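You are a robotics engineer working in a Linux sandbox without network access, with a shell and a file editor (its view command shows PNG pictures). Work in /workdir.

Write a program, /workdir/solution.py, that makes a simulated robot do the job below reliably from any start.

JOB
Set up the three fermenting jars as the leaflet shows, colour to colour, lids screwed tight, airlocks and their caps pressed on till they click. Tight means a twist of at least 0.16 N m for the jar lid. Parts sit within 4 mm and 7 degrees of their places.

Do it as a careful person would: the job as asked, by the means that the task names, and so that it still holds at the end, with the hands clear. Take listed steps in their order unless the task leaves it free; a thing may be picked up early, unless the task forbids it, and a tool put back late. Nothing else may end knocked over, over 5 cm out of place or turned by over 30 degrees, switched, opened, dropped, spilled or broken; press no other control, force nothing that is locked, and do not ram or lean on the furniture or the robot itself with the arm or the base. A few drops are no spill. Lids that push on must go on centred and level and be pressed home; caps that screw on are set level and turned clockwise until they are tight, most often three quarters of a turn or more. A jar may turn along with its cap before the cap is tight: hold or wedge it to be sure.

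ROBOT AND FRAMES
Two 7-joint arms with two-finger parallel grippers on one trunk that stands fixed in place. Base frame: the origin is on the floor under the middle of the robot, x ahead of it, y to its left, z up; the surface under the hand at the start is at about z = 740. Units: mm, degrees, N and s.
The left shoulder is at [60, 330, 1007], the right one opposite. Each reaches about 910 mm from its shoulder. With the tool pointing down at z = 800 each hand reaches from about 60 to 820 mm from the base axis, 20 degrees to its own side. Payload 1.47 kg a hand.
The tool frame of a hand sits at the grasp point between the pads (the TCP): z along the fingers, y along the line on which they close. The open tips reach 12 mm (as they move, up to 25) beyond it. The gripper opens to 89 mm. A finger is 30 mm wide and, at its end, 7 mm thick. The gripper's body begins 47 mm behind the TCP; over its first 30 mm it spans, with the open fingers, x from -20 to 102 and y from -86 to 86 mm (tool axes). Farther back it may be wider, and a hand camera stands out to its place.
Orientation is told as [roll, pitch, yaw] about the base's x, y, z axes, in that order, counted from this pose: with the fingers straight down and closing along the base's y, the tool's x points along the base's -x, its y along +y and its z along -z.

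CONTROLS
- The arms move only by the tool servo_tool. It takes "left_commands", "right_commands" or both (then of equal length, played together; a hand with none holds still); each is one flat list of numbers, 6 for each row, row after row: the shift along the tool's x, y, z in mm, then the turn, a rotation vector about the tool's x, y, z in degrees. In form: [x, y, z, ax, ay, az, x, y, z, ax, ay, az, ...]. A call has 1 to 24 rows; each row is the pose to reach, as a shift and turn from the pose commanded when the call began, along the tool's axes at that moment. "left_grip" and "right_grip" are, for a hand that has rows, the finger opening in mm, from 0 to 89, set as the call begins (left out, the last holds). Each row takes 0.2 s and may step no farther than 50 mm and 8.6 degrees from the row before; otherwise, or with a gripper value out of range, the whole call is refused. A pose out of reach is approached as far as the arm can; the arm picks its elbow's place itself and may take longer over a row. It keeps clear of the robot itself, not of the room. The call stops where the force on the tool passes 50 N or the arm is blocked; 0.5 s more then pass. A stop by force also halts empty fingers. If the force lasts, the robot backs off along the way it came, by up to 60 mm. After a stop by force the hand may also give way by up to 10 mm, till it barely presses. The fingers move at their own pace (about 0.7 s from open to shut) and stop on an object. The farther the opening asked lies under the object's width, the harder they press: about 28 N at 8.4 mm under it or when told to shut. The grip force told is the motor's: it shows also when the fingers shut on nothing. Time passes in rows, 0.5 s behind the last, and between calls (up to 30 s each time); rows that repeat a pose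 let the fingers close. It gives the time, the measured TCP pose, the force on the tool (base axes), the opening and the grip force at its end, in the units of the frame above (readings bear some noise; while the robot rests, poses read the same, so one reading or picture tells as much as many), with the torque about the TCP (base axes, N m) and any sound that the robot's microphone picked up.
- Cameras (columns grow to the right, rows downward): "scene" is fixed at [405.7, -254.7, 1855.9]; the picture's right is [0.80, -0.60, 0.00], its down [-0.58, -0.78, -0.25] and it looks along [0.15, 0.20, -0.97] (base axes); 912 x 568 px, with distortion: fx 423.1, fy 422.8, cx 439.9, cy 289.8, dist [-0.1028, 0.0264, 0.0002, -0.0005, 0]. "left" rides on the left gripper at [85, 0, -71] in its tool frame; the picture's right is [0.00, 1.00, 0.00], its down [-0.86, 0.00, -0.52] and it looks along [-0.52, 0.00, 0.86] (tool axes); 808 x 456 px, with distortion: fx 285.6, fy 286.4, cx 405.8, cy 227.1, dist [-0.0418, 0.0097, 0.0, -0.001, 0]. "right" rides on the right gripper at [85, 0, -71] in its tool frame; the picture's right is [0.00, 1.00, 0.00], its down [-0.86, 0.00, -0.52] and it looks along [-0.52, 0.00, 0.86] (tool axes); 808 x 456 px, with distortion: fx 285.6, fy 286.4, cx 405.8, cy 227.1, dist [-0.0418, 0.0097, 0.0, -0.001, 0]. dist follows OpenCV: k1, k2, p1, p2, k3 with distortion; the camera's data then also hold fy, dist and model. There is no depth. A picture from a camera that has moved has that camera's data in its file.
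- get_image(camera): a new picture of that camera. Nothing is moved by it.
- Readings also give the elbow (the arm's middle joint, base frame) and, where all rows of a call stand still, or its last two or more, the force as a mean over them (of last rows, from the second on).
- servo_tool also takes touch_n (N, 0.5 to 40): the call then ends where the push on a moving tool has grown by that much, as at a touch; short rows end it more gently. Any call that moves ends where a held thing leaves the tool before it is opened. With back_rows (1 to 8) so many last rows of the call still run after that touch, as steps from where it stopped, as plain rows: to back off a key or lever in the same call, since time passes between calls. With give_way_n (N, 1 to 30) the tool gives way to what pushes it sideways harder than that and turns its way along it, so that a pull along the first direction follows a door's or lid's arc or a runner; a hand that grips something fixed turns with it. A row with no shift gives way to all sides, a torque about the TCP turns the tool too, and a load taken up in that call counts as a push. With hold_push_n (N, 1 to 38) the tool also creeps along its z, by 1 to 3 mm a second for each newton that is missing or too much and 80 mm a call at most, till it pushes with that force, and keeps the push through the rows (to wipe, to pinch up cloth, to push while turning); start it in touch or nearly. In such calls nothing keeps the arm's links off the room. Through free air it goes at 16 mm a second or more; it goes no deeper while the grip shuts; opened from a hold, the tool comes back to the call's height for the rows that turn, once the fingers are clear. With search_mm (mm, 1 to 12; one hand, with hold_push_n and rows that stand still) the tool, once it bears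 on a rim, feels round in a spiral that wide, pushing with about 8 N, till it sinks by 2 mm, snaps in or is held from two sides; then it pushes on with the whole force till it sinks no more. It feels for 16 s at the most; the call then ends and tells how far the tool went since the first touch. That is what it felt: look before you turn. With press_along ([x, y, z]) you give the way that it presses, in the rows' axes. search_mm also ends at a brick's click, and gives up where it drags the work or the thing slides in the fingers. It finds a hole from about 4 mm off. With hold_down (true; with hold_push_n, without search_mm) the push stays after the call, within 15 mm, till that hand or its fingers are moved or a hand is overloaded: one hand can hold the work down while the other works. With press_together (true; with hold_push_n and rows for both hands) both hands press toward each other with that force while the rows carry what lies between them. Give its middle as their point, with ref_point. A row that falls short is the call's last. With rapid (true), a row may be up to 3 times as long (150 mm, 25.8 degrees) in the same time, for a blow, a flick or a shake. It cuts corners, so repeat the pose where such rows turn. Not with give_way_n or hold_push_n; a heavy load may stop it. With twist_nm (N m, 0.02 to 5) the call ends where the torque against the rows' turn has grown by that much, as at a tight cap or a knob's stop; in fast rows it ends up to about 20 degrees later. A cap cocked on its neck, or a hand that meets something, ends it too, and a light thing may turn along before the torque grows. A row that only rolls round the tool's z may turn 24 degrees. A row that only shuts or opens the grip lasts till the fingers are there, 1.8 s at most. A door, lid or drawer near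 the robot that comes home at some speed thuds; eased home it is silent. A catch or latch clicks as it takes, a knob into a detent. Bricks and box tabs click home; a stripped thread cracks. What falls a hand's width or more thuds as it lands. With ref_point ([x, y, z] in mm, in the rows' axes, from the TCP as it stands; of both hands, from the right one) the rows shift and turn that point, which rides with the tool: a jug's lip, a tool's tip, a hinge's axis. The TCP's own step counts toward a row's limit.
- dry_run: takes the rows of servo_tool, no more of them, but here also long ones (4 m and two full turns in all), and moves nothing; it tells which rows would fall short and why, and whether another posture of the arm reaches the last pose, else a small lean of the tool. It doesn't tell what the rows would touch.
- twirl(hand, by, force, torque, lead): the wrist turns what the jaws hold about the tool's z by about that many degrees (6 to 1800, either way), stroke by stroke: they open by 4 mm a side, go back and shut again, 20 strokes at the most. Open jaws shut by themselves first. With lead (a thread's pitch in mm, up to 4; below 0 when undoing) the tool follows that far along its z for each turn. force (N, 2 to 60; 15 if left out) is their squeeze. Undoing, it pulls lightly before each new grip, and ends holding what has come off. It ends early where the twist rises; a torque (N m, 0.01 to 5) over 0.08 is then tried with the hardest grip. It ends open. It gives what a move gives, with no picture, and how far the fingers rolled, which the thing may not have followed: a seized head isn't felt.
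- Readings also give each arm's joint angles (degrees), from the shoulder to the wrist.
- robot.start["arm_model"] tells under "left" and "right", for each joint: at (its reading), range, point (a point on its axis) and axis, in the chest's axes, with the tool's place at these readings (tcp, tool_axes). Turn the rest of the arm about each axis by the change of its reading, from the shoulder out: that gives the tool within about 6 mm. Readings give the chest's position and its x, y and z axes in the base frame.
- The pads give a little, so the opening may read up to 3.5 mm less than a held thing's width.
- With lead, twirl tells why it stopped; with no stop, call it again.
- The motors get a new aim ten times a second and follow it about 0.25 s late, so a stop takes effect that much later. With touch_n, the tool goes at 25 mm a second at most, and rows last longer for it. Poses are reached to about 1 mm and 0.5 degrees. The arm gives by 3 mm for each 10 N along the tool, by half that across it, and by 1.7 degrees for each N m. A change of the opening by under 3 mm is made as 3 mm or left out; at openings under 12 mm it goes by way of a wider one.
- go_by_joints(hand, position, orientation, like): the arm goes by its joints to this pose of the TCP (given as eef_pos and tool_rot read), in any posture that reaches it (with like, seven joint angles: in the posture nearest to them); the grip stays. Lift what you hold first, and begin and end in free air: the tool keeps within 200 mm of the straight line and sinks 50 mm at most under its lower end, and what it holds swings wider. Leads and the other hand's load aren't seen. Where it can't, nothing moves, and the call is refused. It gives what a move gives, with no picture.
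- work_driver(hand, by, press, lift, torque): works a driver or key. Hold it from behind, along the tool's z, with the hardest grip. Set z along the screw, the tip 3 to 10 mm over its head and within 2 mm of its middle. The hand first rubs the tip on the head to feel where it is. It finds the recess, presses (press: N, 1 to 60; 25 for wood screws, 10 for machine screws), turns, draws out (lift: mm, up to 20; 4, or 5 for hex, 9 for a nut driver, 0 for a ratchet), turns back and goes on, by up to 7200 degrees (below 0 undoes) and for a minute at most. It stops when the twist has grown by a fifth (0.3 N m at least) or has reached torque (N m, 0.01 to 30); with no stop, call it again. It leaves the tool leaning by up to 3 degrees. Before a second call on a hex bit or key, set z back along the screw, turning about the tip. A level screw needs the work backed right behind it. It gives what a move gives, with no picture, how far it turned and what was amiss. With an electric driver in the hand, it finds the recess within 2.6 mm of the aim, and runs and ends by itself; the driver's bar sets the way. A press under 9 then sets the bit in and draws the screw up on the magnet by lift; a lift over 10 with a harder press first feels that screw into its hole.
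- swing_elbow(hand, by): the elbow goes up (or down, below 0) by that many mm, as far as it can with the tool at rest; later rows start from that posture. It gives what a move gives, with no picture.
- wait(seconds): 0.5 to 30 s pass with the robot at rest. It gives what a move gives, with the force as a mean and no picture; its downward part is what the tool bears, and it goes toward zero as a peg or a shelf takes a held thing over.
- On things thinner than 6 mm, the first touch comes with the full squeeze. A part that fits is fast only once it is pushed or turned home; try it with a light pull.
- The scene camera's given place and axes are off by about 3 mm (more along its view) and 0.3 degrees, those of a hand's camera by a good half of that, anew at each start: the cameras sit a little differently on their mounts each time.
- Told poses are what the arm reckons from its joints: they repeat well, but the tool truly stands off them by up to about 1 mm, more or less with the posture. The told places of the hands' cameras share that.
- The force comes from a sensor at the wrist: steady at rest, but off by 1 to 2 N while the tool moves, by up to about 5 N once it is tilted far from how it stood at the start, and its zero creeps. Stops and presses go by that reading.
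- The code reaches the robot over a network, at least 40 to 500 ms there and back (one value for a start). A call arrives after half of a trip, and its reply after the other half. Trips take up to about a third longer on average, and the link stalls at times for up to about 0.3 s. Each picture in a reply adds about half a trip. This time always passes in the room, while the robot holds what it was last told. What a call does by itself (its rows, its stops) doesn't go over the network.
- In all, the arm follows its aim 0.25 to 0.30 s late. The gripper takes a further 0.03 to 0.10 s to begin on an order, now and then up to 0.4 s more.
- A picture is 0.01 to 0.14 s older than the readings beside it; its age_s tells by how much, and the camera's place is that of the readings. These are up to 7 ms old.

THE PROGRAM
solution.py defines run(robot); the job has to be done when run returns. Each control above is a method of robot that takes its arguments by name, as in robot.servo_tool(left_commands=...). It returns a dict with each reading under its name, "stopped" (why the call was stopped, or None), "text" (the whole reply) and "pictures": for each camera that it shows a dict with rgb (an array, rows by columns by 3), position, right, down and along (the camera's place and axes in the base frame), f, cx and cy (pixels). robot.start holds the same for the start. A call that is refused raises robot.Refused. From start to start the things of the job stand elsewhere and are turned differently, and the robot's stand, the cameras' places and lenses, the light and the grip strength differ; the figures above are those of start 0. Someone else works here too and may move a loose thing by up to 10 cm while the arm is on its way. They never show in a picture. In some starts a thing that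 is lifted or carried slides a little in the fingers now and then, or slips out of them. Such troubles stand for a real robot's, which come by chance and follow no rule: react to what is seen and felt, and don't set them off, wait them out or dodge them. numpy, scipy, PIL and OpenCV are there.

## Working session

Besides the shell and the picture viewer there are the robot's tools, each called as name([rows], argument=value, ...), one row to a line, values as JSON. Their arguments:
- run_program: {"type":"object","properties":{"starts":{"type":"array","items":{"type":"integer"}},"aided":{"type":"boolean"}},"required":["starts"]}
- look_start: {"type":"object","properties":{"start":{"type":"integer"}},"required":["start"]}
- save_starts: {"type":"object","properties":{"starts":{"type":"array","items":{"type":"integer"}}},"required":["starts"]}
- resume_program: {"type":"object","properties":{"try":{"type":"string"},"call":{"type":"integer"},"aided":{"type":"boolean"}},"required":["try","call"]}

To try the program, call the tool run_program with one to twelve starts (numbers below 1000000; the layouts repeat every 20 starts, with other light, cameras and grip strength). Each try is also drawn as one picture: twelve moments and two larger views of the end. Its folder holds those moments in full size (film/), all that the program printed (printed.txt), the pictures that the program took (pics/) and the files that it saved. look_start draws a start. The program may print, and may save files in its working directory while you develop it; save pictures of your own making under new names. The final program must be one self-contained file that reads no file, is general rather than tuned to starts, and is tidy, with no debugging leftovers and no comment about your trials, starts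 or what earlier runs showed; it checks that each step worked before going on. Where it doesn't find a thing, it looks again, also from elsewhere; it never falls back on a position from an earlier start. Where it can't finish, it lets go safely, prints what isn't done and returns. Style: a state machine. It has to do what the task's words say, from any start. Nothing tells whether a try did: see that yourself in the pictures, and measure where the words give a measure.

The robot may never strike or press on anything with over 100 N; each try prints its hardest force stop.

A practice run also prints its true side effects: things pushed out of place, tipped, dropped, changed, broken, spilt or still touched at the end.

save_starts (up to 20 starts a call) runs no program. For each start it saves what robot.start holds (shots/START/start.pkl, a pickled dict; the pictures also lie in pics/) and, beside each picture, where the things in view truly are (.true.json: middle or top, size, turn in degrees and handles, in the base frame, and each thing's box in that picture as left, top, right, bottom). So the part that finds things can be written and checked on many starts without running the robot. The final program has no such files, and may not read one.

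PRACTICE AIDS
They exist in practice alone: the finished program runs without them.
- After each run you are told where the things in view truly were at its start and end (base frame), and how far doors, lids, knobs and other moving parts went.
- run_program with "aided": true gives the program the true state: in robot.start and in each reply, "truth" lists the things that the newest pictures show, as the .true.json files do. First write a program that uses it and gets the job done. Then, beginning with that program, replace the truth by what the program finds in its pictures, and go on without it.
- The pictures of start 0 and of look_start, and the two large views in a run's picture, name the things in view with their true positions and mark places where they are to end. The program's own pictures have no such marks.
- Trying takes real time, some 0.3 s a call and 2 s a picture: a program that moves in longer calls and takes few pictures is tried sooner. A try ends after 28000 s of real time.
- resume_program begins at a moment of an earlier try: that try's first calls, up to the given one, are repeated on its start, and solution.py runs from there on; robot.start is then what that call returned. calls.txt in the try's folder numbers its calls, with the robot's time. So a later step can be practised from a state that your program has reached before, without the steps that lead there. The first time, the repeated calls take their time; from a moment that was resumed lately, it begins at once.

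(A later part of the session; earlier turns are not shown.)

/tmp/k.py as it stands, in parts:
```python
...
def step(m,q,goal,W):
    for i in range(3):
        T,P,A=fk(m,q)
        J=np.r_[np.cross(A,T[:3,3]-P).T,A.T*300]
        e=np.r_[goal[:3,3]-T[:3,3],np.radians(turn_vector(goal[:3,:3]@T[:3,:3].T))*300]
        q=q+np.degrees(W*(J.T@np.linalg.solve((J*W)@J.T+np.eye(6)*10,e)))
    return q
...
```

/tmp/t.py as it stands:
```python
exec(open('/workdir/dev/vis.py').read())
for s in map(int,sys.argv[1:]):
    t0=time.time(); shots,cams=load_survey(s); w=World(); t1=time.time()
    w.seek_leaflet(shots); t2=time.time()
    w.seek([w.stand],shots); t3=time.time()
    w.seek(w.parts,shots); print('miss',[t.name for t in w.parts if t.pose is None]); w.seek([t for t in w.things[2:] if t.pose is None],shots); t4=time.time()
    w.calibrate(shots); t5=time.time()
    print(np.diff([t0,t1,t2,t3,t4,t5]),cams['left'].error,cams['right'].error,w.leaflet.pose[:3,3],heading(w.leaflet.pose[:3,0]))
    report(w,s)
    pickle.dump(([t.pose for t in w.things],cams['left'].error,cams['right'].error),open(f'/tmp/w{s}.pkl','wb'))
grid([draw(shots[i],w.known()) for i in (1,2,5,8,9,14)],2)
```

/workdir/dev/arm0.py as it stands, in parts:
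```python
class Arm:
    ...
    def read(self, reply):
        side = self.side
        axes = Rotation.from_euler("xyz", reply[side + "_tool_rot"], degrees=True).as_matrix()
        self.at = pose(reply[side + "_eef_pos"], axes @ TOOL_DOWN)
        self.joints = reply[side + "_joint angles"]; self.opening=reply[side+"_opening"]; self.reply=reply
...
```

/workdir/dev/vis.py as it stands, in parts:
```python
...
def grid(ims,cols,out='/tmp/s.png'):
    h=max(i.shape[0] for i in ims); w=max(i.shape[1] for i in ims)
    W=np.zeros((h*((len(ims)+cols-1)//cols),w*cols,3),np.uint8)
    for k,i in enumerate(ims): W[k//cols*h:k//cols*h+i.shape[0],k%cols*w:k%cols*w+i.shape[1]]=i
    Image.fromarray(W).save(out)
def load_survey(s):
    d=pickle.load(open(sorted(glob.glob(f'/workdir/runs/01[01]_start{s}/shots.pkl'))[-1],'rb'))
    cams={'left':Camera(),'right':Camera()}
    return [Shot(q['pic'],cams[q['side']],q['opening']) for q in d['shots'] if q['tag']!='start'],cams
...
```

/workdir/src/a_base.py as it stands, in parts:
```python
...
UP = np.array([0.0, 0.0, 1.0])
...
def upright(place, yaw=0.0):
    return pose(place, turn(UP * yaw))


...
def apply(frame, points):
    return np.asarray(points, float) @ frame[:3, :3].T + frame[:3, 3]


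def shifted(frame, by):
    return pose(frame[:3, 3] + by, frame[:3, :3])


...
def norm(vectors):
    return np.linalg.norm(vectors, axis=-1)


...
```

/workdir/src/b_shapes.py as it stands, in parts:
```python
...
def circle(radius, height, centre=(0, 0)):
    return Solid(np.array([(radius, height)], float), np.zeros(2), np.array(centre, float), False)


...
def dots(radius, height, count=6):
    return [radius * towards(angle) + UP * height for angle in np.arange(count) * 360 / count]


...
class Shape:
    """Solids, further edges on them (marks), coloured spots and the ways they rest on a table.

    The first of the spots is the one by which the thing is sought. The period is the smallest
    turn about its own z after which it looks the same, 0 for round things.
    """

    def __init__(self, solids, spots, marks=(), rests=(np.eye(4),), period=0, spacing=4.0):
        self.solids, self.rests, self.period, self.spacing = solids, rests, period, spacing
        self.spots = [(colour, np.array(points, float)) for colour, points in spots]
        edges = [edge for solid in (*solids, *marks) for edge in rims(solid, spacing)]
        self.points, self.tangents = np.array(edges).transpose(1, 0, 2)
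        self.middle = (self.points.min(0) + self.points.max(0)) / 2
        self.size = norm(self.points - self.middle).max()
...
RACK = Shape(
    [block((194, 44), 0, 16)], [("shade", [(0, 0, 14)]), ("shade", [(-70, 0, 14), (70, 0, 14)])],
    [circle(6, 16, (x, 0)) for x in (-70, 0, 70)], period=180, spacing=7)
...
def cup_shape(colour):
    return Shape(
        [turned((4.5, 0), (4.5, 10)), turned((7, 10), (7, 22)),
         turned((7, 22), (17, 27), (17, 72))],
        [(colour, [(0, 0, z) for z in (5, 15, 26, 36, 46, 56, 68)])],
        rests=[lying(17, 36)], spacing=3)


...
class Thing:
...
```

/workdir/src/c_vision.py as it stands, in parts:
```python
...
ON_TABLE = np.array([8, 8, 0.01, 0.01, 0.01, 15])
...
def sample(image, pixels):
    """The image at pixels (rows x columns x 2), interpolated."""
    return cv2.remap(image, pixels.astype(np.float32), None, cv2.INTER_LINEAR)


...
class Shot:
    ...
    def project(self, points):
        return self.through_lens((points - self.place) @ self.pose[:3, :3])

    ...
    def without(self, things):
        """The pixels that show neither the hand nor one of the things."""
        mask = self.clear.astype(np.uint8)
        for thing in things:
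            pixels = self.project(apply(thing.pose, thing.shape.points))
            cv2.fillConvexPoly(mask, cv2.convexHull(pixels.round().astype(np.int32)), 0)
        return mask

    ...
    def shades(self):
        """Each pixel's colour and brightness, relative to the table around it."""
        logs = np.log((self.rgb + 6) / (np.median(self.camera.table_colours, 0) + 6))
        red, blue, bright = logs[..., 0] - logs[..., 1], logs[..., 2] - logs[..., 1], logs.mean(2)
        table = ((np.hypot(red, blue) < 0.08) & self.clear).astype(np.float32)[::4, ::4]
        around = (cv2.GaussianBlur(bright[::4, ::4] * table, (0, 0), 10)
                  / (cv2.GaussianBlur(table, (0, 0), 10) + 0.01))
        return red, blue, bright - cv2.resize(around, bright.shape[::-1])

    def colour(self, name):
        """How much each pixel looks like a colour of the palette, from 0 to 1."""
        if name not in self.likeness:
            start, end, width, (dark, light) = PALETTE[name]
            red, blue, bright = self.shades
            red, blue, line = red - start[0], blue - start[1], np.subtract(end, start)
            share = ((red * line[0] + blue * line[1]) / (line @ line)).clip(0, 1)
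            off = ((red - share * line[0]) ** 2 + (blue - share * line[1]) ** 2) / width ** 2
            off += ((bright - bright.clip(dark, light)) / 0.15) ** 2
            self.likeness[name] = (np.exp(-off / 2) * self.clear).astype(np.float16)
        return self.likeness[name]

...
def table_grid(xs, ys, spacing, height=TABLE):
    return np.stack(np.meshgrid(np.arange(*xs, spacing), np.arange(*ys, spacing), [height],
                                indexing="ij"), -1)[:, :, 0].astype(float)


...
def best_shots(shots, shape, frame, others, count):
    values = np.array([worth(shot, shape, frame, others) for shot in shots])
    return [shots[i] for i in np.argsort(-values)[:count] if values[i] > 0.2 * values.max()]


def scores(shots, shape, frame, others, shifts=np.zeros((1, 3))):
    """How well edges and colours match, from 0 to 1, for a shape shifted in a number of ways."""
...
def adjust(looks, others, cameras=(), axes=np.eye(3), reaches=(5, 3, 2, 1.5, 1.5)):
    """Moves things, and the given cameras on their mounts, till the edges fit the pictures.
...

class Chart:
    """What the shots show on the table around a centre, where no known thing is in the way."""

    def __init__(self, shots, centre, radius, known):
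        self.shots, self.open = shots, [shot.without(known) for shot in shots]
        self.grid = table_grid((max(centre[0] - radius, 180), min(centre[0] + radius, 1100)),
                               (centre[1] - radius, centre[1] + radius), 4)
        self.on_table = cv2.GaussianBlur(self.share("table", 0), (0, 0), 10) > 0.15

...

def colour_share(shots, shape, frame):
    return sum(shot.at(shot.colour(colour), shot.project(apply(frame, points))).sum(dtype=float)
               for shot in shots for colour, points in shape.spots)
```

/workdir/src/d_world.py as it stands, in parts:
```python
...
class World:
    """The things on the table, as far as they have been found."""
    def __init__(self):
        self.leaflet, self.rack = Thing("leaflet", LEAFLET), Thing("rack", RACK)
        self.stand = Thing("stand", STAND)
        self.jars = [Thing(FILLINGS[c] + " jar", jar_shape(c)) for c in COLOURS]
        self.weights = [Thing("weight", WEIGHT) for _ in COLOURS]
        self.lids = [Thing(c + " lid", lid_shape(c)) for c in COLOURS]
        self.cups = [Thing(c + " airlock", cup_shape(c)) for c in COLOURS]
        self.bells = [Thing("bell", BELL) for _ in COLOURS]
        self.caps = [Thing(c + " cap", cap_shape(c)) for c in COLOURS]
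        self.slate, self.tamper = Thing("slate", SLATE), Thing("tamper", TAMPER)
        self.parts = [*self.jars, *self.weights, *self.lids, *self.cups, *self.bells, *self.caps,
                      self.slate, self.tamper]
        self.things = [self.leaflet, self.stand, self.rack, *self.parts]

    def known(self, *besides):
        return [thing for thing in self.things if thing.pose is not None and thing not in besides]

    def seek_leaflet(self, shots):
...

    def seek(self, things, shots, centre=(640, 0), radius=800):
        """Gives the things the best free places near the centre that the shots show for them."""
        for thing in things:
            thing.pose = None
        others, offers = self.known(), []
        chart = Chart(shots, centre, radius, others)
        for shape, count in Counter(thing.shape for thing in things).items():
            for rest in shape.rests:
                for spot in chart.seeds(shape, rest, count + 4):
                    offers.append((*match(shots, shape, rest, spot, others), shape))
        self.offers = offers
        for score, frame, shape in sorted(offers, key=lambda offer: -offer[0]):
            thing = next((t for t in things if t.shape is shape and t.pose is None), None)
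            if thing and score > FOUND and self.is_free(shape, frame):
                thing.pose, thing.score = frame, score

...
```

View /tmp/s.png

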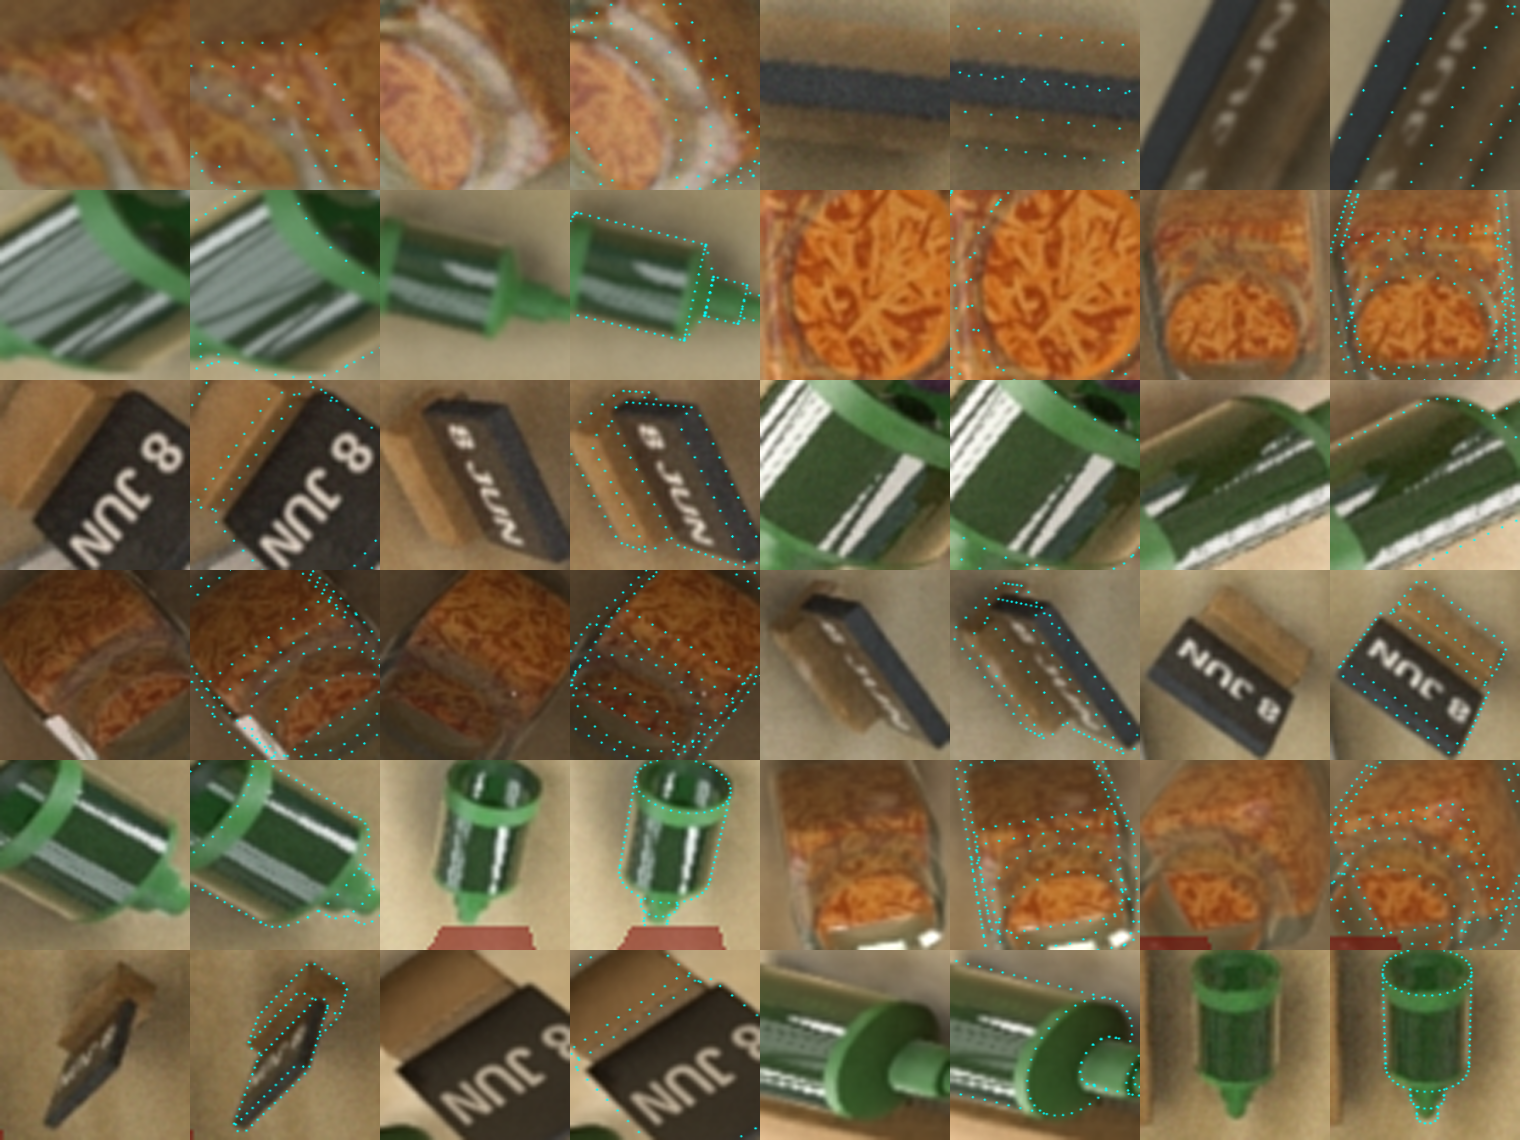

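```bash
cd /workdir; python - <<'E'
s=open('src/c_vision.py').read()
a=s.index('class Chart'); b=s.index('def colour_share(')
s=s[:a]+'''def resting_turns(shape, rest, step):
    """The yaws at which a resting shape looks different, so that its ends move by a step."""
    period = shape.period if abs(rest[2, 2]) > 0.99 else 360
    count = max(1, int(np.radians(period) * shape.size / step))
    return np.arange(count) * period / count


class Chart:
    """What the shots show on the table around a centre, where no known thing is in the way."""

    CELL = 4

    def __init__(self, shots, centre, radius, known):
        self.shots, self.open = shots, [shot.without(known) for shot in shots]
        self.grid = table_grid((max(centre[0] - radius, 180), min(centre[0] + radius, 1100)),
                               (centre[1] - radius, centre[1] + radius), self.CELL)
        self.sights, self.shares = {}, {}

    def sight(self, level):
        """For each shot the pixels of the grid at a height, and how much each of them counts."""
        if level not in self.sights:
            points = (self.grid + UP * level).astype(np.float32)
            self.sights[level] = []
            for shot, mask in zip(self.shots, self.open):
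                pixels = shot.project(points).astype(np.float32)
                near = sample(mask, pixels) * (350 / norm(points - shot.place).clip(300)) ** 3
                self.sights[level].append((shot, pixels, near.astype(np.float32)))
        return self.sights[level]

    def share(self, colour, height):
        """How much of a colour shows at each place of the grid, at some height over the table."""
        level = 14 * round(height / 14)
        if (colour, level) not in self.shares:
            sights = self.sight(level)
            total = sum(near * sample(shot.colour(colour), pixels) for shot, pixels, near in sights)
            share = total / (0.1 + sum(near for _, _, near in sights))
            self.shares[colour, level] = cv2.GaussianBlur(share, (0, 0), 0.7)
        return self.shares[colour, level]

    def pattern(self, colour, points):
        """For each place of the grid, the share of a colour at points given relative to it."""
        total = 0.0
        for x, y, height in points:
            shift = np.float32([[1, 0, round(-y / self.CELL)], [0, 1, round(-x / self.CELL)]])
            total += cv2.warpAffine(self.share(colour, height), shift, self.grid.shape[1::-1],
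                                    flags=cv2.INTER_NEAREST)
        return total / len(points)

    def seeds(self, shape, rest, count):
        """The places where the colours of a resting shape show best, with table around them."""
        outward = np.array(dots(1, 0, 12))
        extents = apply(rest, shape.points) @ outward.T
        around = (apply(rest, shape.points)[extents.argmax(0)] + 10 * outward) * (1, 1, 0)
        peaks = 0.0
        for yaw in resting_turns(shape, rest, 10):
            shares = [self.pattern(colour, apply(upright(0, yaw) @ rest, points)) + 0.01
                      for colour, points in shape.spots]
            table = self.pattern("table", apply(upright(0, yaw), around))
            peaks = np.maximum(peaks, np.prod(shares, 0) ** (1 / len(shares)) * np.sqrt(table))
        found = []
        while len(found) < count and peaks.max() > (0.4 * best if found else 0.04):
            best = best if found else peaks.max()
            found.append(self.grid[np.unravel_index(peaks.argmax(), peaks.shape)])
            peaks[norm(self.grid - found[-1]) < 20] = 0
        return found


def match(shots, shape, rest, place, others, radius=12.5, spacing=2.5):
    """The score and the pose of the best fit of a shape that rests near a place."""
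    frames = [upright(place, yaw) @ rest for yaw in resting_turns(shape, rest, 2.5 * spacing)]
    shots = best_shots(shots, shape, frames[0], others, 3)
    if not shots:
        return 0.0, frames[0]
    frames.sort(key=lambda frame: -colour_share(shots, shape, frame))
    shifts = table_grid((-radius, radius + 1), (-radius, radius + 1), spacing, 0).reshape(-1, 3)
    table = np.array([scores(shots, shape, frame, others, shifts) for frame in frames[:16]])
    turn_index, shift_index = np.unravel_index(table.argmax(), table.shape)
    trial = Thing("trial", shape)
    trial.pose = shifted(frames[turn_index], shifts[shift_index])
    adjust([(trial, shots, ON_TABLE)], others)
    return scores(shots, shape, trial.pose, others)[0], trial.pose


'''+s[b:]
s=s.replace("(np.exp(-off / 2) * self.clear).astype(np.float16)","(np.exp(-off / 2) * self.clear).astype(np.float32)")
s=s.replace("red, blue, line = red - start[0], blue - start[1], np.subtract(end, start)","red, blue, line = red - start[0], blue - start[1], np.float32(end) - np.float32(start)")
s=s.replace("logs = np.log((self.rgb + 6) / (np.median(self.camera.table_colours, 0) + 6))","logs = np.log((self.rgb + 6) / np.float32(np.median(self.camera.table_colours, 0) + 6))")
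open('src/c_vision.py','w').write(s)
s=open('src/b_shapes.py').read()
s=s.replace('''[("shade", [(0, 0, 14)]), ("shade", [(-70, 0, 14), (70, 0, 14)])]''','''[("shade", [(x, 0, 14)]) for x in (-70, 0, 70)]''')
s=s.replace('''(17, 27), (17, 72))],
        [(colour, [(0, 0, z) for z in (5, 15, 26, 36, 46, 56, 68)])],
''','''(17, 27), (17, 72))],
        [(colour, [(0, 0, z) for z in (4, 12, 20, 28, 40, 52, 66)] + dots(11, 27, 4) + dots(11, 68, 4))],
        [circle(17, 65)],
''')
s=s.replace('''    The first of the spots is the one by which the thing is sought. The period is the smallest
    turn about its own z after which it looks the same, 0 for round things.
''','''    The period is the smallest turn about its z after which it looks the same, 0 if it is round.
''')
open('src/b_shapes.py','w').write(s)
E
export OMP_NUM_THREADS=1; (python /tmp/t.py 0 1 2 3 4 > /tmp/o1 2>&1 &  python /tmp/t.py 5 6 7 8 9 > /tmp/o2 2>&1; wait); cat /tmp/o1 /tmp/o2 | sed -E 's/ (green|purple|orange|cabbage|beetroot|carrot) / /g'
```

```text
miss ['orange airlock', 'slate']
[ 0.21  0.48  2.58 12.07  1.7 ] [ 0.43  0.71 -0.58 -0.1   0.05 -0.1 ] [ 0.19  1.92 -0.1   0.    0.01  0.03] [860.52  10.74 742.02] -89.52725077830557
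0 leaflet:0.00@936,11 stand:0.61/0.6 rack:0.51@726,-355 jar:0.32/0.1 jar:0.36/1.9 jar:0.34/0.7 weight:0.70/0.7 weight:0.61/1.0 weight:0.51/0.5 lid:0.62/0.6 lid:0.57/0.8 lid:0.60@628,302 airlock:0.38/0.5 airlock:0.36@635,-485 airlock:0.25@717,-532 bell:0.52/0.4 bell:0.50/0.8 bell:0.47/0.5 cap:0.66/0.9 cap:0.67@484,-219 cap:0.69@471,-390 !!slate MISSING tamper:0.38/0.9 !!unmatched date slate [775.0, 145.0, 770.0]
miss ['green airlock', 'purple airlock', 'orange airlock', 'slate']
[ 0.14  0.4   1.72 13.4   1.77] [-0.25  2.01  0.51  0.28  0.15 -0.03] [ 0.75  0.92 -2.19 -0.12  0.11  0.02] [856.5  -46.07 741.98] -90.15060279010316
1 leaflet:0.00@931,-46 stand:0.53/0.4 rack:0.22@211,162 jar:0.29/1.5 jar:0.33/0.6 jar:0.32/3.7 weight:0.53/1.8 weight:0.51/1.1 weight:0.40/2.8 lid:0.55/0.6 lid:0.57/0.2 lid:0.53@577,350 airlock:0.31/0.9 airlock:0.33@533,-439 airlock:0.21@610,-337 bell:0.45/1.2 bell:0.35/0.8 bell:0.34/0.6 cap:0.65/0.6 cap:0.71@534,-331 cap:0.48@688,-235 !!slate MISSING tamper:0.41/1.1 !!unmatched date slate [492.0, -92.0, 770.0]
miss ['green airlock', 'purple airlock', 'orange airlock', 'bell']
[ 0.12  0.43  2.31 13.05  1.87] [ 0.39  1.13 -0.89 -0.07 -0.04  0.03] [ 1.19  0.71  0.27 -0.15  0.   -0.09] [ 842.64 -141.63  742.01] -85.07514945587124
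2 leaflet:0.00@917,-135 stand:0.63/0.9 rack:0.51@686,-439 jar:0.40/0.8 jar:0.43/0.8 jar:0.43/0.3 weight:0.62/1.0 weight:0.57/0.8 weight:0.55/1.2 lid:0.53/0.3 lid:0.55/0.6 lid:0.58@394,-51 airlock:0.28/1.5 airlock:0.29@370,-234 airlock:0.26@711,-360 bell:0.59/0.5 bell:0.54/0.7 !!bell MISSING cap:0.68/1.0 cap:0.61@851,-413 cap:0.66@694,-101 slate:0.21@243,66 tamper:0.47/0.9 !!unmatched airlock bell [473.0, -585.0, 755.0] !!unmatched date slate [780.0, -23.0, 770.0]
miss ['weight', 'orange airlock', 'orange cap', 'slate']
[ 0.11  0.45  1.92 10.92  1.78] [-0.97 -0.3  -1.4   0.07 -0.04 -0.03] [ 0.04  0.34  0.17 -0.19 -0.01  0.05] [1025.12    7.07  742.  ] -37.665048155050904
3 leaflet:0.00@1071,66 stand:0.60/1.4 rack:0.57@697,-379 jar:0.37/1.9 jar:0.36/2.0 jar:0.34/0.9 weight:0.55/2.8 weight:0.54/2.5 weight:0.53/1.4 lid:0.51/2.2 lid:0.58/1.8 lid:0.52@371,302 airlock:0.43/0.7 airlock:0.40@650,-461 airlock:0.30@825,-395 bell:0.54/1.1 bell:0.51/0.6 bell:0.42/1.0 cap:0.47/1.2 cap:0.75@492,-207 cap:0.36@738,-237 !!slate MISSING tamper:0.45/0.9 !!unmatched date slate [655.0, -142.0, 770.0]
miss ['carrot jar', 'purple airlock', 'orange airlock', 'slate']
[ 0.11  0.45  2.26 14.43  1.69] [ 0.2  -0.07 -0.43 -0.21  0.03  0.1 ] [-1.63 -0.49 -1.04 -0.2   0.    0.03] [850.14 -94.02 742.03] -87.1144900345111
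4 leaflet:0.00@925,-90 stand:0.53/1.1 rack:0.32@217,192 jar:0.42/1.4 jar:0.50/1.9 !!carrot jar MISSING weight:0.67/1.6 weight:0.59/1.0 weight:0.50/1.5 lid:0.70/1.8 lid:0.66/1.2 lid:0.57@777,41 airlock:0.34/2.0 airlock:0.34@411,-413 !!orange airlock MISSING bell:0.51/0.8 bell:0.45/2.2 bell:0.43/0.6 cap:0.56/2.9 cap:0.61@782,-520 cap:0.68@562,-409 !!slate MISSING tamper:0.37/1.6 !!unmatched jar [662.0, 436.0, 778.0] !!unmatched date slate [730.0, 191.0, 770.0]
miss ['orange airlock', 'orange cap']
[ 0.21  0.48  1.85 10.84  1.94] [-0.62 -0.73 -0.49 -0.04 -0.05  0.  ] [-1.18 -0.08  0.31 -0.03  0.21  0.04] [ 847.27 -146.78  742.04] -89.74647892349248
5 leaflet:0.00@922,-146 stand:0.70/0.9 rack:0.63@726,-454 jar:0.42/2.5 jar:0.48/1.1 jar:0.35/2.0 weight:0.59/0.7 weight:0.54/0.6 weight:0.54/1.2 lid:0.63/1.7 lid:0.62/1.7 lid:0.66@545,145 airlock:0.53/1.5 airlock:0.42@723,-227 airlock:0.42@413,-253 bell:0.64/1.8 bell:0.53/1.3 bell:0.47/0.6 cap:0.58/1.1 cap:0.69@441,-99 cap:0.45@707,-306 slate:0.21@244,83 tamper:0.47/1.5 !!unmatched date slate [791.0, -375.0, 770.0]
miss ['slate']
[ 0.16  0.44  1.74 10.34  1.76] [ 0.18  1.76  1.97  0.24  0.07 -0.08] [ 0.47 -0.58 -2.58 -0.09  0.07 -0.14] [ 857.96 -167.24  742.01] -90.75931289944435
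6 leaflet:0.00@933,-168 stand:0.59/0.9 rack:0.26@214,87 jar:0.41/1.3 jar:0.45/1.6 jar:0.30/1.6 weight:0.56/2.6 weight:0.55/2.5 weight:0.46/2.2 lid:0.64/2.1 lid:0.52/1.7 lid:0.45@378,241 airlock:0.40/0.9 airlock:0.32@748,-302 airlock:0.30@536,-582 bell:0.46/1.7 bell:0.40/0.7 bell:0.39/0.4 cap:0.53/1.9 cap:0.61@828,-429 cap:0.59@554,-402 !!slate MISSING tamper:0.43/1.4 !!unmatched date slate [718.0, -209.0, 770.0]
miss ['orange airlock', 'slate']
[ 0.13  0.44  2.06 11.6   1.73] [ 0.63 -0.21  0.88  0.04  0.01  0.04] [ 0.32  1.47 -1.18 -0.09 -0.07  0.06] [859.94 -50.41 742.  ] -89.57003798139364
7 leaflet:0.00@935,-50 stand:0.68/1.1 !!rack MISSING jar:0.43/0.5 jar:0.43/1.1 jar:0.43/1.1 weight:0.61/0.3 weight:0.57/0.8 weight:0.43/0.6 lid:0.61/0.5 lid:0.55/1.1 lid:0.59@507,253 airlock:0.38/1.5 airlock:0.43@719,-123 airlock:0.23@787,-41 bell:0.49/0.4 bell:0.44/1.6 bell:0.40/1.1 cap:0.59/1.3 cap:0.66@447,-450 cap:0.39@811,-445 !!slate MISSING tamper:0.44/1.0 !!unmatched date slate [787.0, -265.0, 770.0]
miss ['orange airlock', 'slate']
[ 0.11  0.43  1.61 11.43  1.87] [-0.02  0.96 -0.61 -0.13 -0.15 -0.04] [ 0.18  0.23 -1.13 -0.05  0.   -0.01] [828.09 -16.2  742.  ] -85.43817567753256
8 leaflet:0.00@903,-10 stand:0.67/0.8 rack:0.63@725,-355 jar:0.42/1.9 jar:0.37/2.0 jar:0.36/3.4 weight:0.66/1.5 weight:0.59/0.8 weight:0.58/0.9 lid:0.62/1.0 lid:0.45/0.8 lid:0.59@722,138 airlock:0.50/0.5 airlock:0.40@573,-290 airlock:0.42@351,-322 bell:0.65/0.4 bell:0.58/1.3 bell:0.53/0.9 cap:0.59/0.2 cap:0.78@486,-456 cap:0.56@811,-333 !!slate MISSING tamper:0.49/0.4 !!unmatched date slate [737.0, 249.0, 770.0]
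miss ['orange airlock', 'bell', 'slate']
[ 0.1   0.41  2.13 11.73  1.8 ] [-0.96  0.2  -2.19  0.03  0.09 -0.11] [-0.87  1.87 -1.39 -0.02 -0.03  0.09] [943.78 -44.18 742.  ] -90.34037023138058
9 leaflet:0.00@1019,-45 stand:0.62/0.8 rack:0.25@216,126 jar:0.43/3.1 jar:0.46/0.6 jar:0.25/5.0 weight:0.65/0.2 weight:0.58/0.2 weight:0.57/0.2 lid:0.66/0.8 lid:0.67/0.7 lid:0.70@705,242 airlock:0.43/0.5 airlock:0.30@648,-379 airlock:0.30@714,4 bell:0.50/0.6 bell:0.49/1.0 !!bell MISSING cap:0.67/1.3 cap:0.75@643,-170 cap:0.70@747,-175 !!slate MISSING tamper:0.43/0.9 !!unmatched airlock bell [396.0, -206.0, 755.0] !!unmatched jar [894.0, 243.0, 778.0] !!unmatched date slate [634.0, -294.0, 770.0]
```

```bash
cd /workdir; cat > /tmp/u.py <<'E'
exec(open('/workdir/dev/vis.py').read())
ims=[]
for s in (4,1):
  shots,cams=load_survey(s); w=World(); w.seek_leaflet(shots); w.seek([w.stand],shots)
  ch=Chart(shots,(640,0),800,w.known())
  G=lambda *k:(np.stack([ch.share(*q) for q in k],2)[::-1,::-1].clip(0,1)**0.6*255).astype(np.uint8)
  for k in ((('table',0),)*3,(('orange',14),('green',14),('purple',14)),(('shade',14),('black',42),('white',28)),(('carrot',28),('stone',14),('beetroot',28))):
    ims.append(cv2.resize(G(*k),None,fx=2,fy=2))
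grid(ims[0::4]+ims[1::4]+ims[2::4],2)
E
python /tmp/u.py 0
```

```text
(no output)
```

View /tmp/s.png

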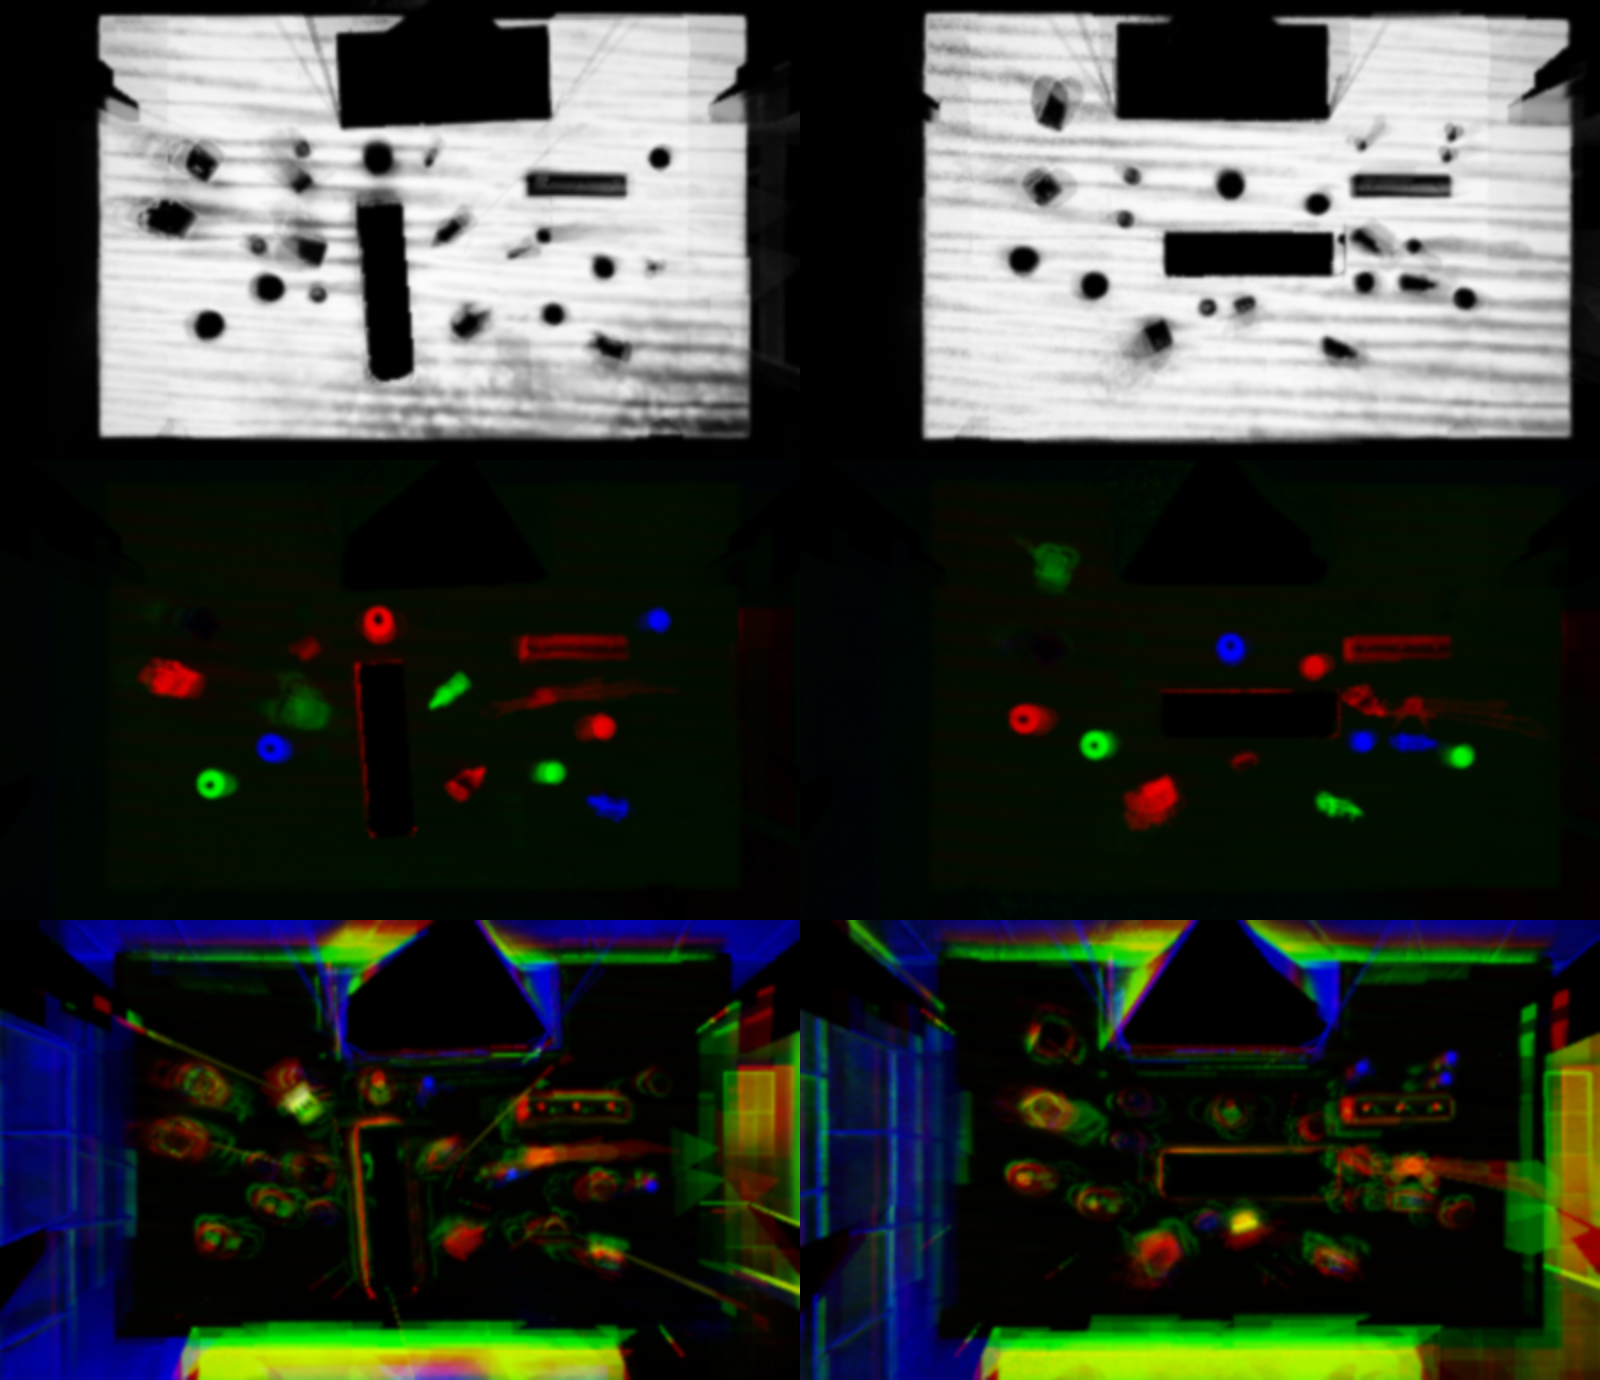

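```bash
cd /workdir; python - <<'E'
s=open('src/c_vision.py').read()
s=s.replace('''    """What the shots show on the table around a centre, where no known thing is in the way."""''','''    """What the shots show of an area of the table, where no known thing is in the way."""''')
s=s.replace('''shots, centre, radius, known):''','''shots, area, known):''')
s=s.replace('''table_grid((max(centre[0] - radius, 180), min(centre[0] + radius, 1100)),
                               (centre[1] - radius, centre[1] + radius), self.CELL)''','''table_grid(*area, self.CELL)''')
a=s.index('        peaks = 0.0\n'); b=s.index('def match(')
s=s[:a]+'''        under = apply(rest, (shape.points[::8] + shape.middle) / 2) * (1, 1, 0)
        peaks = 0.0
        for yaw in resting_turns(shape, rest, 10):
            frame = upright(0, yaw)
            shares = [self.pattern(colour, apply(frame @ rest, points)) + 0.02
                      for colour, points in shape.spots]
            footprint = (self.pattern("table", apply(frame, around))
                         * (1 - self.pattern("table", apply(frame, under))))
            peaks = np.maximum(peaks, np.prod(shares, 0) ** (1 / len(shares)) * footprint)
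        peaks[:6] = peaks[-6:] = peaks[:, :6] = peaks[:, -6:] = 0
        found, least = [], max(0.3 * peaks.max(), 0.015)
        while len(found) < count and peaks.max() > least:
            found.append(self.grid[np.unravel_index(peaks.argmax(), peaks.shape)])
            peaks[norm(self.grid - found[-1]) < 20] = 0
        return found

    def table_area(self):
        """The ranges in x and y over which the table shows."""
        table = self.share("table", 0) > 0.5
        return np.array([np.array(places[count > 0.25 * count.max()][[0, -1]]) for places, count in
                         ((self.grid[:, 0, 0], table.sum(1)), (self.grid[0, :, 1], table.sum(0)))])


'''+s[b:]
open('src/c_vision.py','w').write(s)
s=open('src/b_shapes.py').read()
s=s.replace('''[("shade", [(x, 0, 14)]) for x in (-70, 0, 70)]''','''[("shade", [(x, 0, 14) for x in (-70, 0, 70)])]''')
s=s.replace("(4, 12, 20, 28, 40, 52, 66)","(4, 10, 16, 22, 46)")
open('src/b_shapes.py','w').write(s)
s=open('src/d_world.py').read()
s=s.replace("def seek(self, things, shots, centre=(640, 0), radius=800):","def seek(self, things, shots, area=None):")
s=s.replace("Gives the things the best free places near the centre that the shots show for them","Gives the things the best free places that the shots show for them within an area")
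s=s.replace("Chart(shots, centre, radius, others)","Chart(shots, self.table if area is None else area, others)")
s=s.replace('''*self.parts]
''','''*self.parts]
        self.table = np.array([(150.0, 1150.0), (-900.0, 900.0)])
''')
open('src/d_world.py','w').write(s)
s=open('/tmp/t.py').read()
s=s.replace("w.seek_leaflet(shots);","w.table=Chart(shots,w.table,[]).table_area(); print(w.table.ravel(),end=' '); w.seek_leaflet(shots);")
open('/tmp/t.py','w').write(s)
E
export OMP_NUM_THREADS=1; (python /tmp/t.py 0 1 2 3 4 > /tmp/o1 2>&1 &  python /tmp/t.py 5 6 7 8 9 > /tmp/o2 2>&1; wait); cat /tmp/o1 /tmp/o2 | grep -v '^\[ 0' | sed -E 's/ (green|purple|orange|cabbage|beetroot|carrot) / /g; s/@[-0-9,]*//g'
```

```text
[ 226. 1062. -688.  592.] miss []
[0.21 0.63 2.46 9.49 1.92] [ 0.35  0.57 -0.61 -0.12  0.05 -0.1 ] [ 0.18  1.88 -0.15  0.    0.01  0.02] [860.52  10.74 742.02] -89.52725077830557
0 leaflet:0.00 stand:0.61/0.6 rack:0.52 jar:0.33/0.3 jar:0.35/1.4 jar:0.35/1.1 weight:0.70/0.7 weight:0.60/0.7 weight:0.51/0.5 lid:0.62/0.6 lid:0.57/0.9 lid:0.61 airlock:0.38/1.0 airlock:0.36 airlock:0.28 bell:0.53/0.4 bell:0.50/0.8 bell:0.46/0.6 cap:0.66/0.9 cap:0.67 cap:0.69 slate:0.44/0.9 tamper:0.38/0.9
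[ 226. 1062. -736.  544.] miss ['orange airlock']
[0.16 0.55 2.06 9.66 1.82] [-0.41  1.94  0.61  0.28  0.17 -0.01] [ 0.76  0.83 -2.26 -0.15  0.11  0.01] [856.5  -46.07 741.98] -90.15060279010316
1 leaflet:0.00 stand:0.54/0.5 rack:0.40 jar:0.29/2.3 jar:0.33/1.2 jar:0.32/4.0 weight:0.52/1.1 weight:0.52/1.7 weight:0.39/2.7 lid:0.55/0.5 lid:0.57/0.2 lid:0.53 airlock:0.31/0.7 airlock:0.34 airlock:0.22 bell:0.45/0.6 bell:0.42/0.6 bell:0.35/0.9 cap:0.65/0.6 cap:0.71 cap:0.48 slate:0.33/2.1 tamper:0.41/1.0
[ 234. 1058. -780.  492.] miss ['green airlock', 'purple airlock', 'orange airlock']
2 leaflet:0.00 stand:0.63/0.8 rack:0.42 jar:0.40/0.8 jar:0.43/0.6 jar:0.43/0.6 weight:0.63/1.0 weight:0.57/0.9 weight:0.55/0.9 lid:0.53/0.4 lid:0.56/0.4 lid:0.58 airlock:0.30/0.5 airlock:0.29 airlock:0.27 bell:0.57/0.1 bell:0.50/0.1 bell:0.42/0.9 cap:0.68/1.0 cap:0.61 cap:0.66 slate:0.41/0.9 tamper:0.47/0.9
[ 226. 1062. -692.  592.] miss ['orange airlock', 'orange cap']
[0.1  0.52 2.34 9.13 1.79] [-0.85 -0.31 -1.29  0.08 -0.04 -0.03] [ 0.06  0.32  0.2  -0.19 -0.01  0.05] [1025.12    7.07  742.  ] -37.665048155050904
3 leaflet:0.00 stand:0.60/1.5 rack:0.57 jar:0.37/2.0 jar:0.36/2.1 jar:0.34/2.6 weight:0.54/2.5 weight:0.51/3.1 weight:0.39/1.6 lid:0.51/2.3 lid:0.58/1.8 lid:0.52 airlock:0.43/0.7 airlock:0.40 airlock:0.32 bell:0.54/1.1 bell:0.51/0.5 bell:0.42/1.0 cap:0.47/1.1 cap:0.75 cap:0.36 slate:0.50/0.8 tamper:0.45/1.0
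[ 230. 1062. -692.  596.] miss ['carrot jar', 'orange airlock']
4 leaflet:0.00 stand:0.62/1.7 rack:0.46 jar:0.42/1.6 jar:0.50/2.5 !!carrot jar MISSING weight:0.68/1.7 weight:0.60/1.3 weight:0.50/1.5 lid:0.70/1.9 lid:0.65/1.3 lid:0.59 airlock:0.35/0.9 airlock:0.33 airlock:0.36 bell:0.52/0.8 bell:0.45/2.1 bell:0.44/2.4 cap:0.55/1.9 cap:0.61 cap:0.67 slate:0.56/1.6 tamper:0.37/1.5 !!unmatched jar [662.0, 436.0, 778.0]
[ 226. 1062. -788.  496.] miss []
[0.21 0.64 2.56 8.89 1.93] [-0.57 -0.75 -0.47 -0.04 -0.06  0.  ] [-1.26 -0.04  0.31 -0.02  0.23  0.05] [ 847.27 -146.78  742.04] -89.74647892349248
5 leaflet:0.00 stand:0.70/0.9 rack:0.63 jar:0.43/1.3 jar:0.47/1.0 jar:0.35/2.1 weight:0.59/0.7 weight:0.55/0.6 weight:0.54/1.3 lid:0.63/1.6 lid:0.62/1.7 lid:0.66 airlock:0.53/1.5 airlock:0.42 airlock:0.45 bell:0.64/1.8 bell:0.53/1.3 bell:0.48/0.6 cap:0.58/1.1 cap:0.69 cap:0.45 slate:0.52/1.7 tamper:0.47/1.5
[ 226. 1066. -788.  496.] miss []
[0.21 0.61 2.71 8.82 1.79] [ 0.15  1.89  1.93  0.29  0.07 -0.09] [ 0.24 -0.59 -2.82 -0.11  0.13 -0.11] [ 857.96 -167.24  742.01] -90.75931289944435
6 leaflet:0.00 stand:0.59/0.8 rack:0.41 jar:0.41/1.0 jar:0.46/1.4 jar:0.29/1.4 weight:0.55/2.7 weight:0.55/2.6 weight:0.46/2.3 lid:0.64/2.2 lid:0.52/1.6 lid:0.45 airlock:0.42/1.0 airlock:0.33 airlock:0.31 bell:0.50/0.8 bell:0.47/1.6 bell:0.40/0.8 cap:0.59/1.3 cap:0.61 cap:0.59 slate:0.43/1.4 tamper:0.42/0.3
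[ 226. 1062. -688.  596.] miss []
[0.11 0.53 2.29 8.68 1.85] [ 0.67 -0.18  0.88  0.04 -0.    0.05] [ 0.4   1.63 -1.16 -0.07 -0.09  0.05] [859.94 -50.41 742.  ] -89.57003798139364
7 leaflet:0.00 stand:0.67/1.1 rack:0.44 jar:0.43/0.6 jar:0.43/1.1 jar:0.42/1.0 weight:0.61/0.3 weight:0.54/0.8 weight:0.43/0.6 lid:0.61/0.5 lid:0.59/1.1 lid:0.59 airlock:0.39/1.6 airlock:0.42 airlock:0.26 bell:0.50/0.3 bell:0.46/1.5 bell:0.37/1.2 cap:0.59/1.3 cap:0.66 cap:0.40 slate:0.49/3.2 tamper:0.43/1.0
[ 226. 1058. -692.  588.] miss []
[0.09 0.53 2.32 8.96 1.79] [-0.16  0.99 -0.54 -0.13 -0.13 -0.04] [ 0.19  0.24 -1.11 -0.05  0.   -0.01] [828.09 -16.2  742.  ] -85.43817567753256
8 leaflet:0.00 stand:0.67/0.9 rack:0.63 jar:0.39/3.0 jar:0.37/2.2 jar:0.36/1.4 weight:0.66/1.5 weight:0.59/0.8 weight:0.58/0.9 lid:0.62/1.0 lid:0.45/0.7 lid:0.60 airlock:0.50/0.5 airlock:0.40 airlock:0.46 bell:0.65/0.4 bell:0.58/1.4 bell:0.53/0.9 cap:0.59/0.3 cap:0.78 cap:0.56 slate:0.43/1.3 tamper:0.50/0.5
[ 226. 1062. -688.  592.] miss ['carrot jar']
[0.11 0.5  2.31 9.47 1.69] [-0.97  0.19 -2.21  0.02  0.09 -0.1 ] [-0.83  1.82 -1.55 -0.04 -0.04  0.09] [943.78 -44.18 742.  ] -90.34037023138058
9 leaflet:0.00 stand:0.62/0.8 rack:0.60 jar:0.43/3.1 jar:0.46/0.6 !!carrot jar MISSING weight:0.66/0.2 weight:0.58/0.1 weight:0.56/0.3 lid:0.66/0.9 lid:0.67/0.7 lid:0.70 airlock:0.43/0.5 airlock:0.30 airlock:0.34 bell:0.57/0.7 bell:0.49/1.0 bell:0.48/0.5 cap:0.67/1.2 cap:0.75 cap:0.69 slate:0.49/0.4 tamper:0.43/0.9 !!unmatched jar [894.0, 243.0, 778.0]
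```

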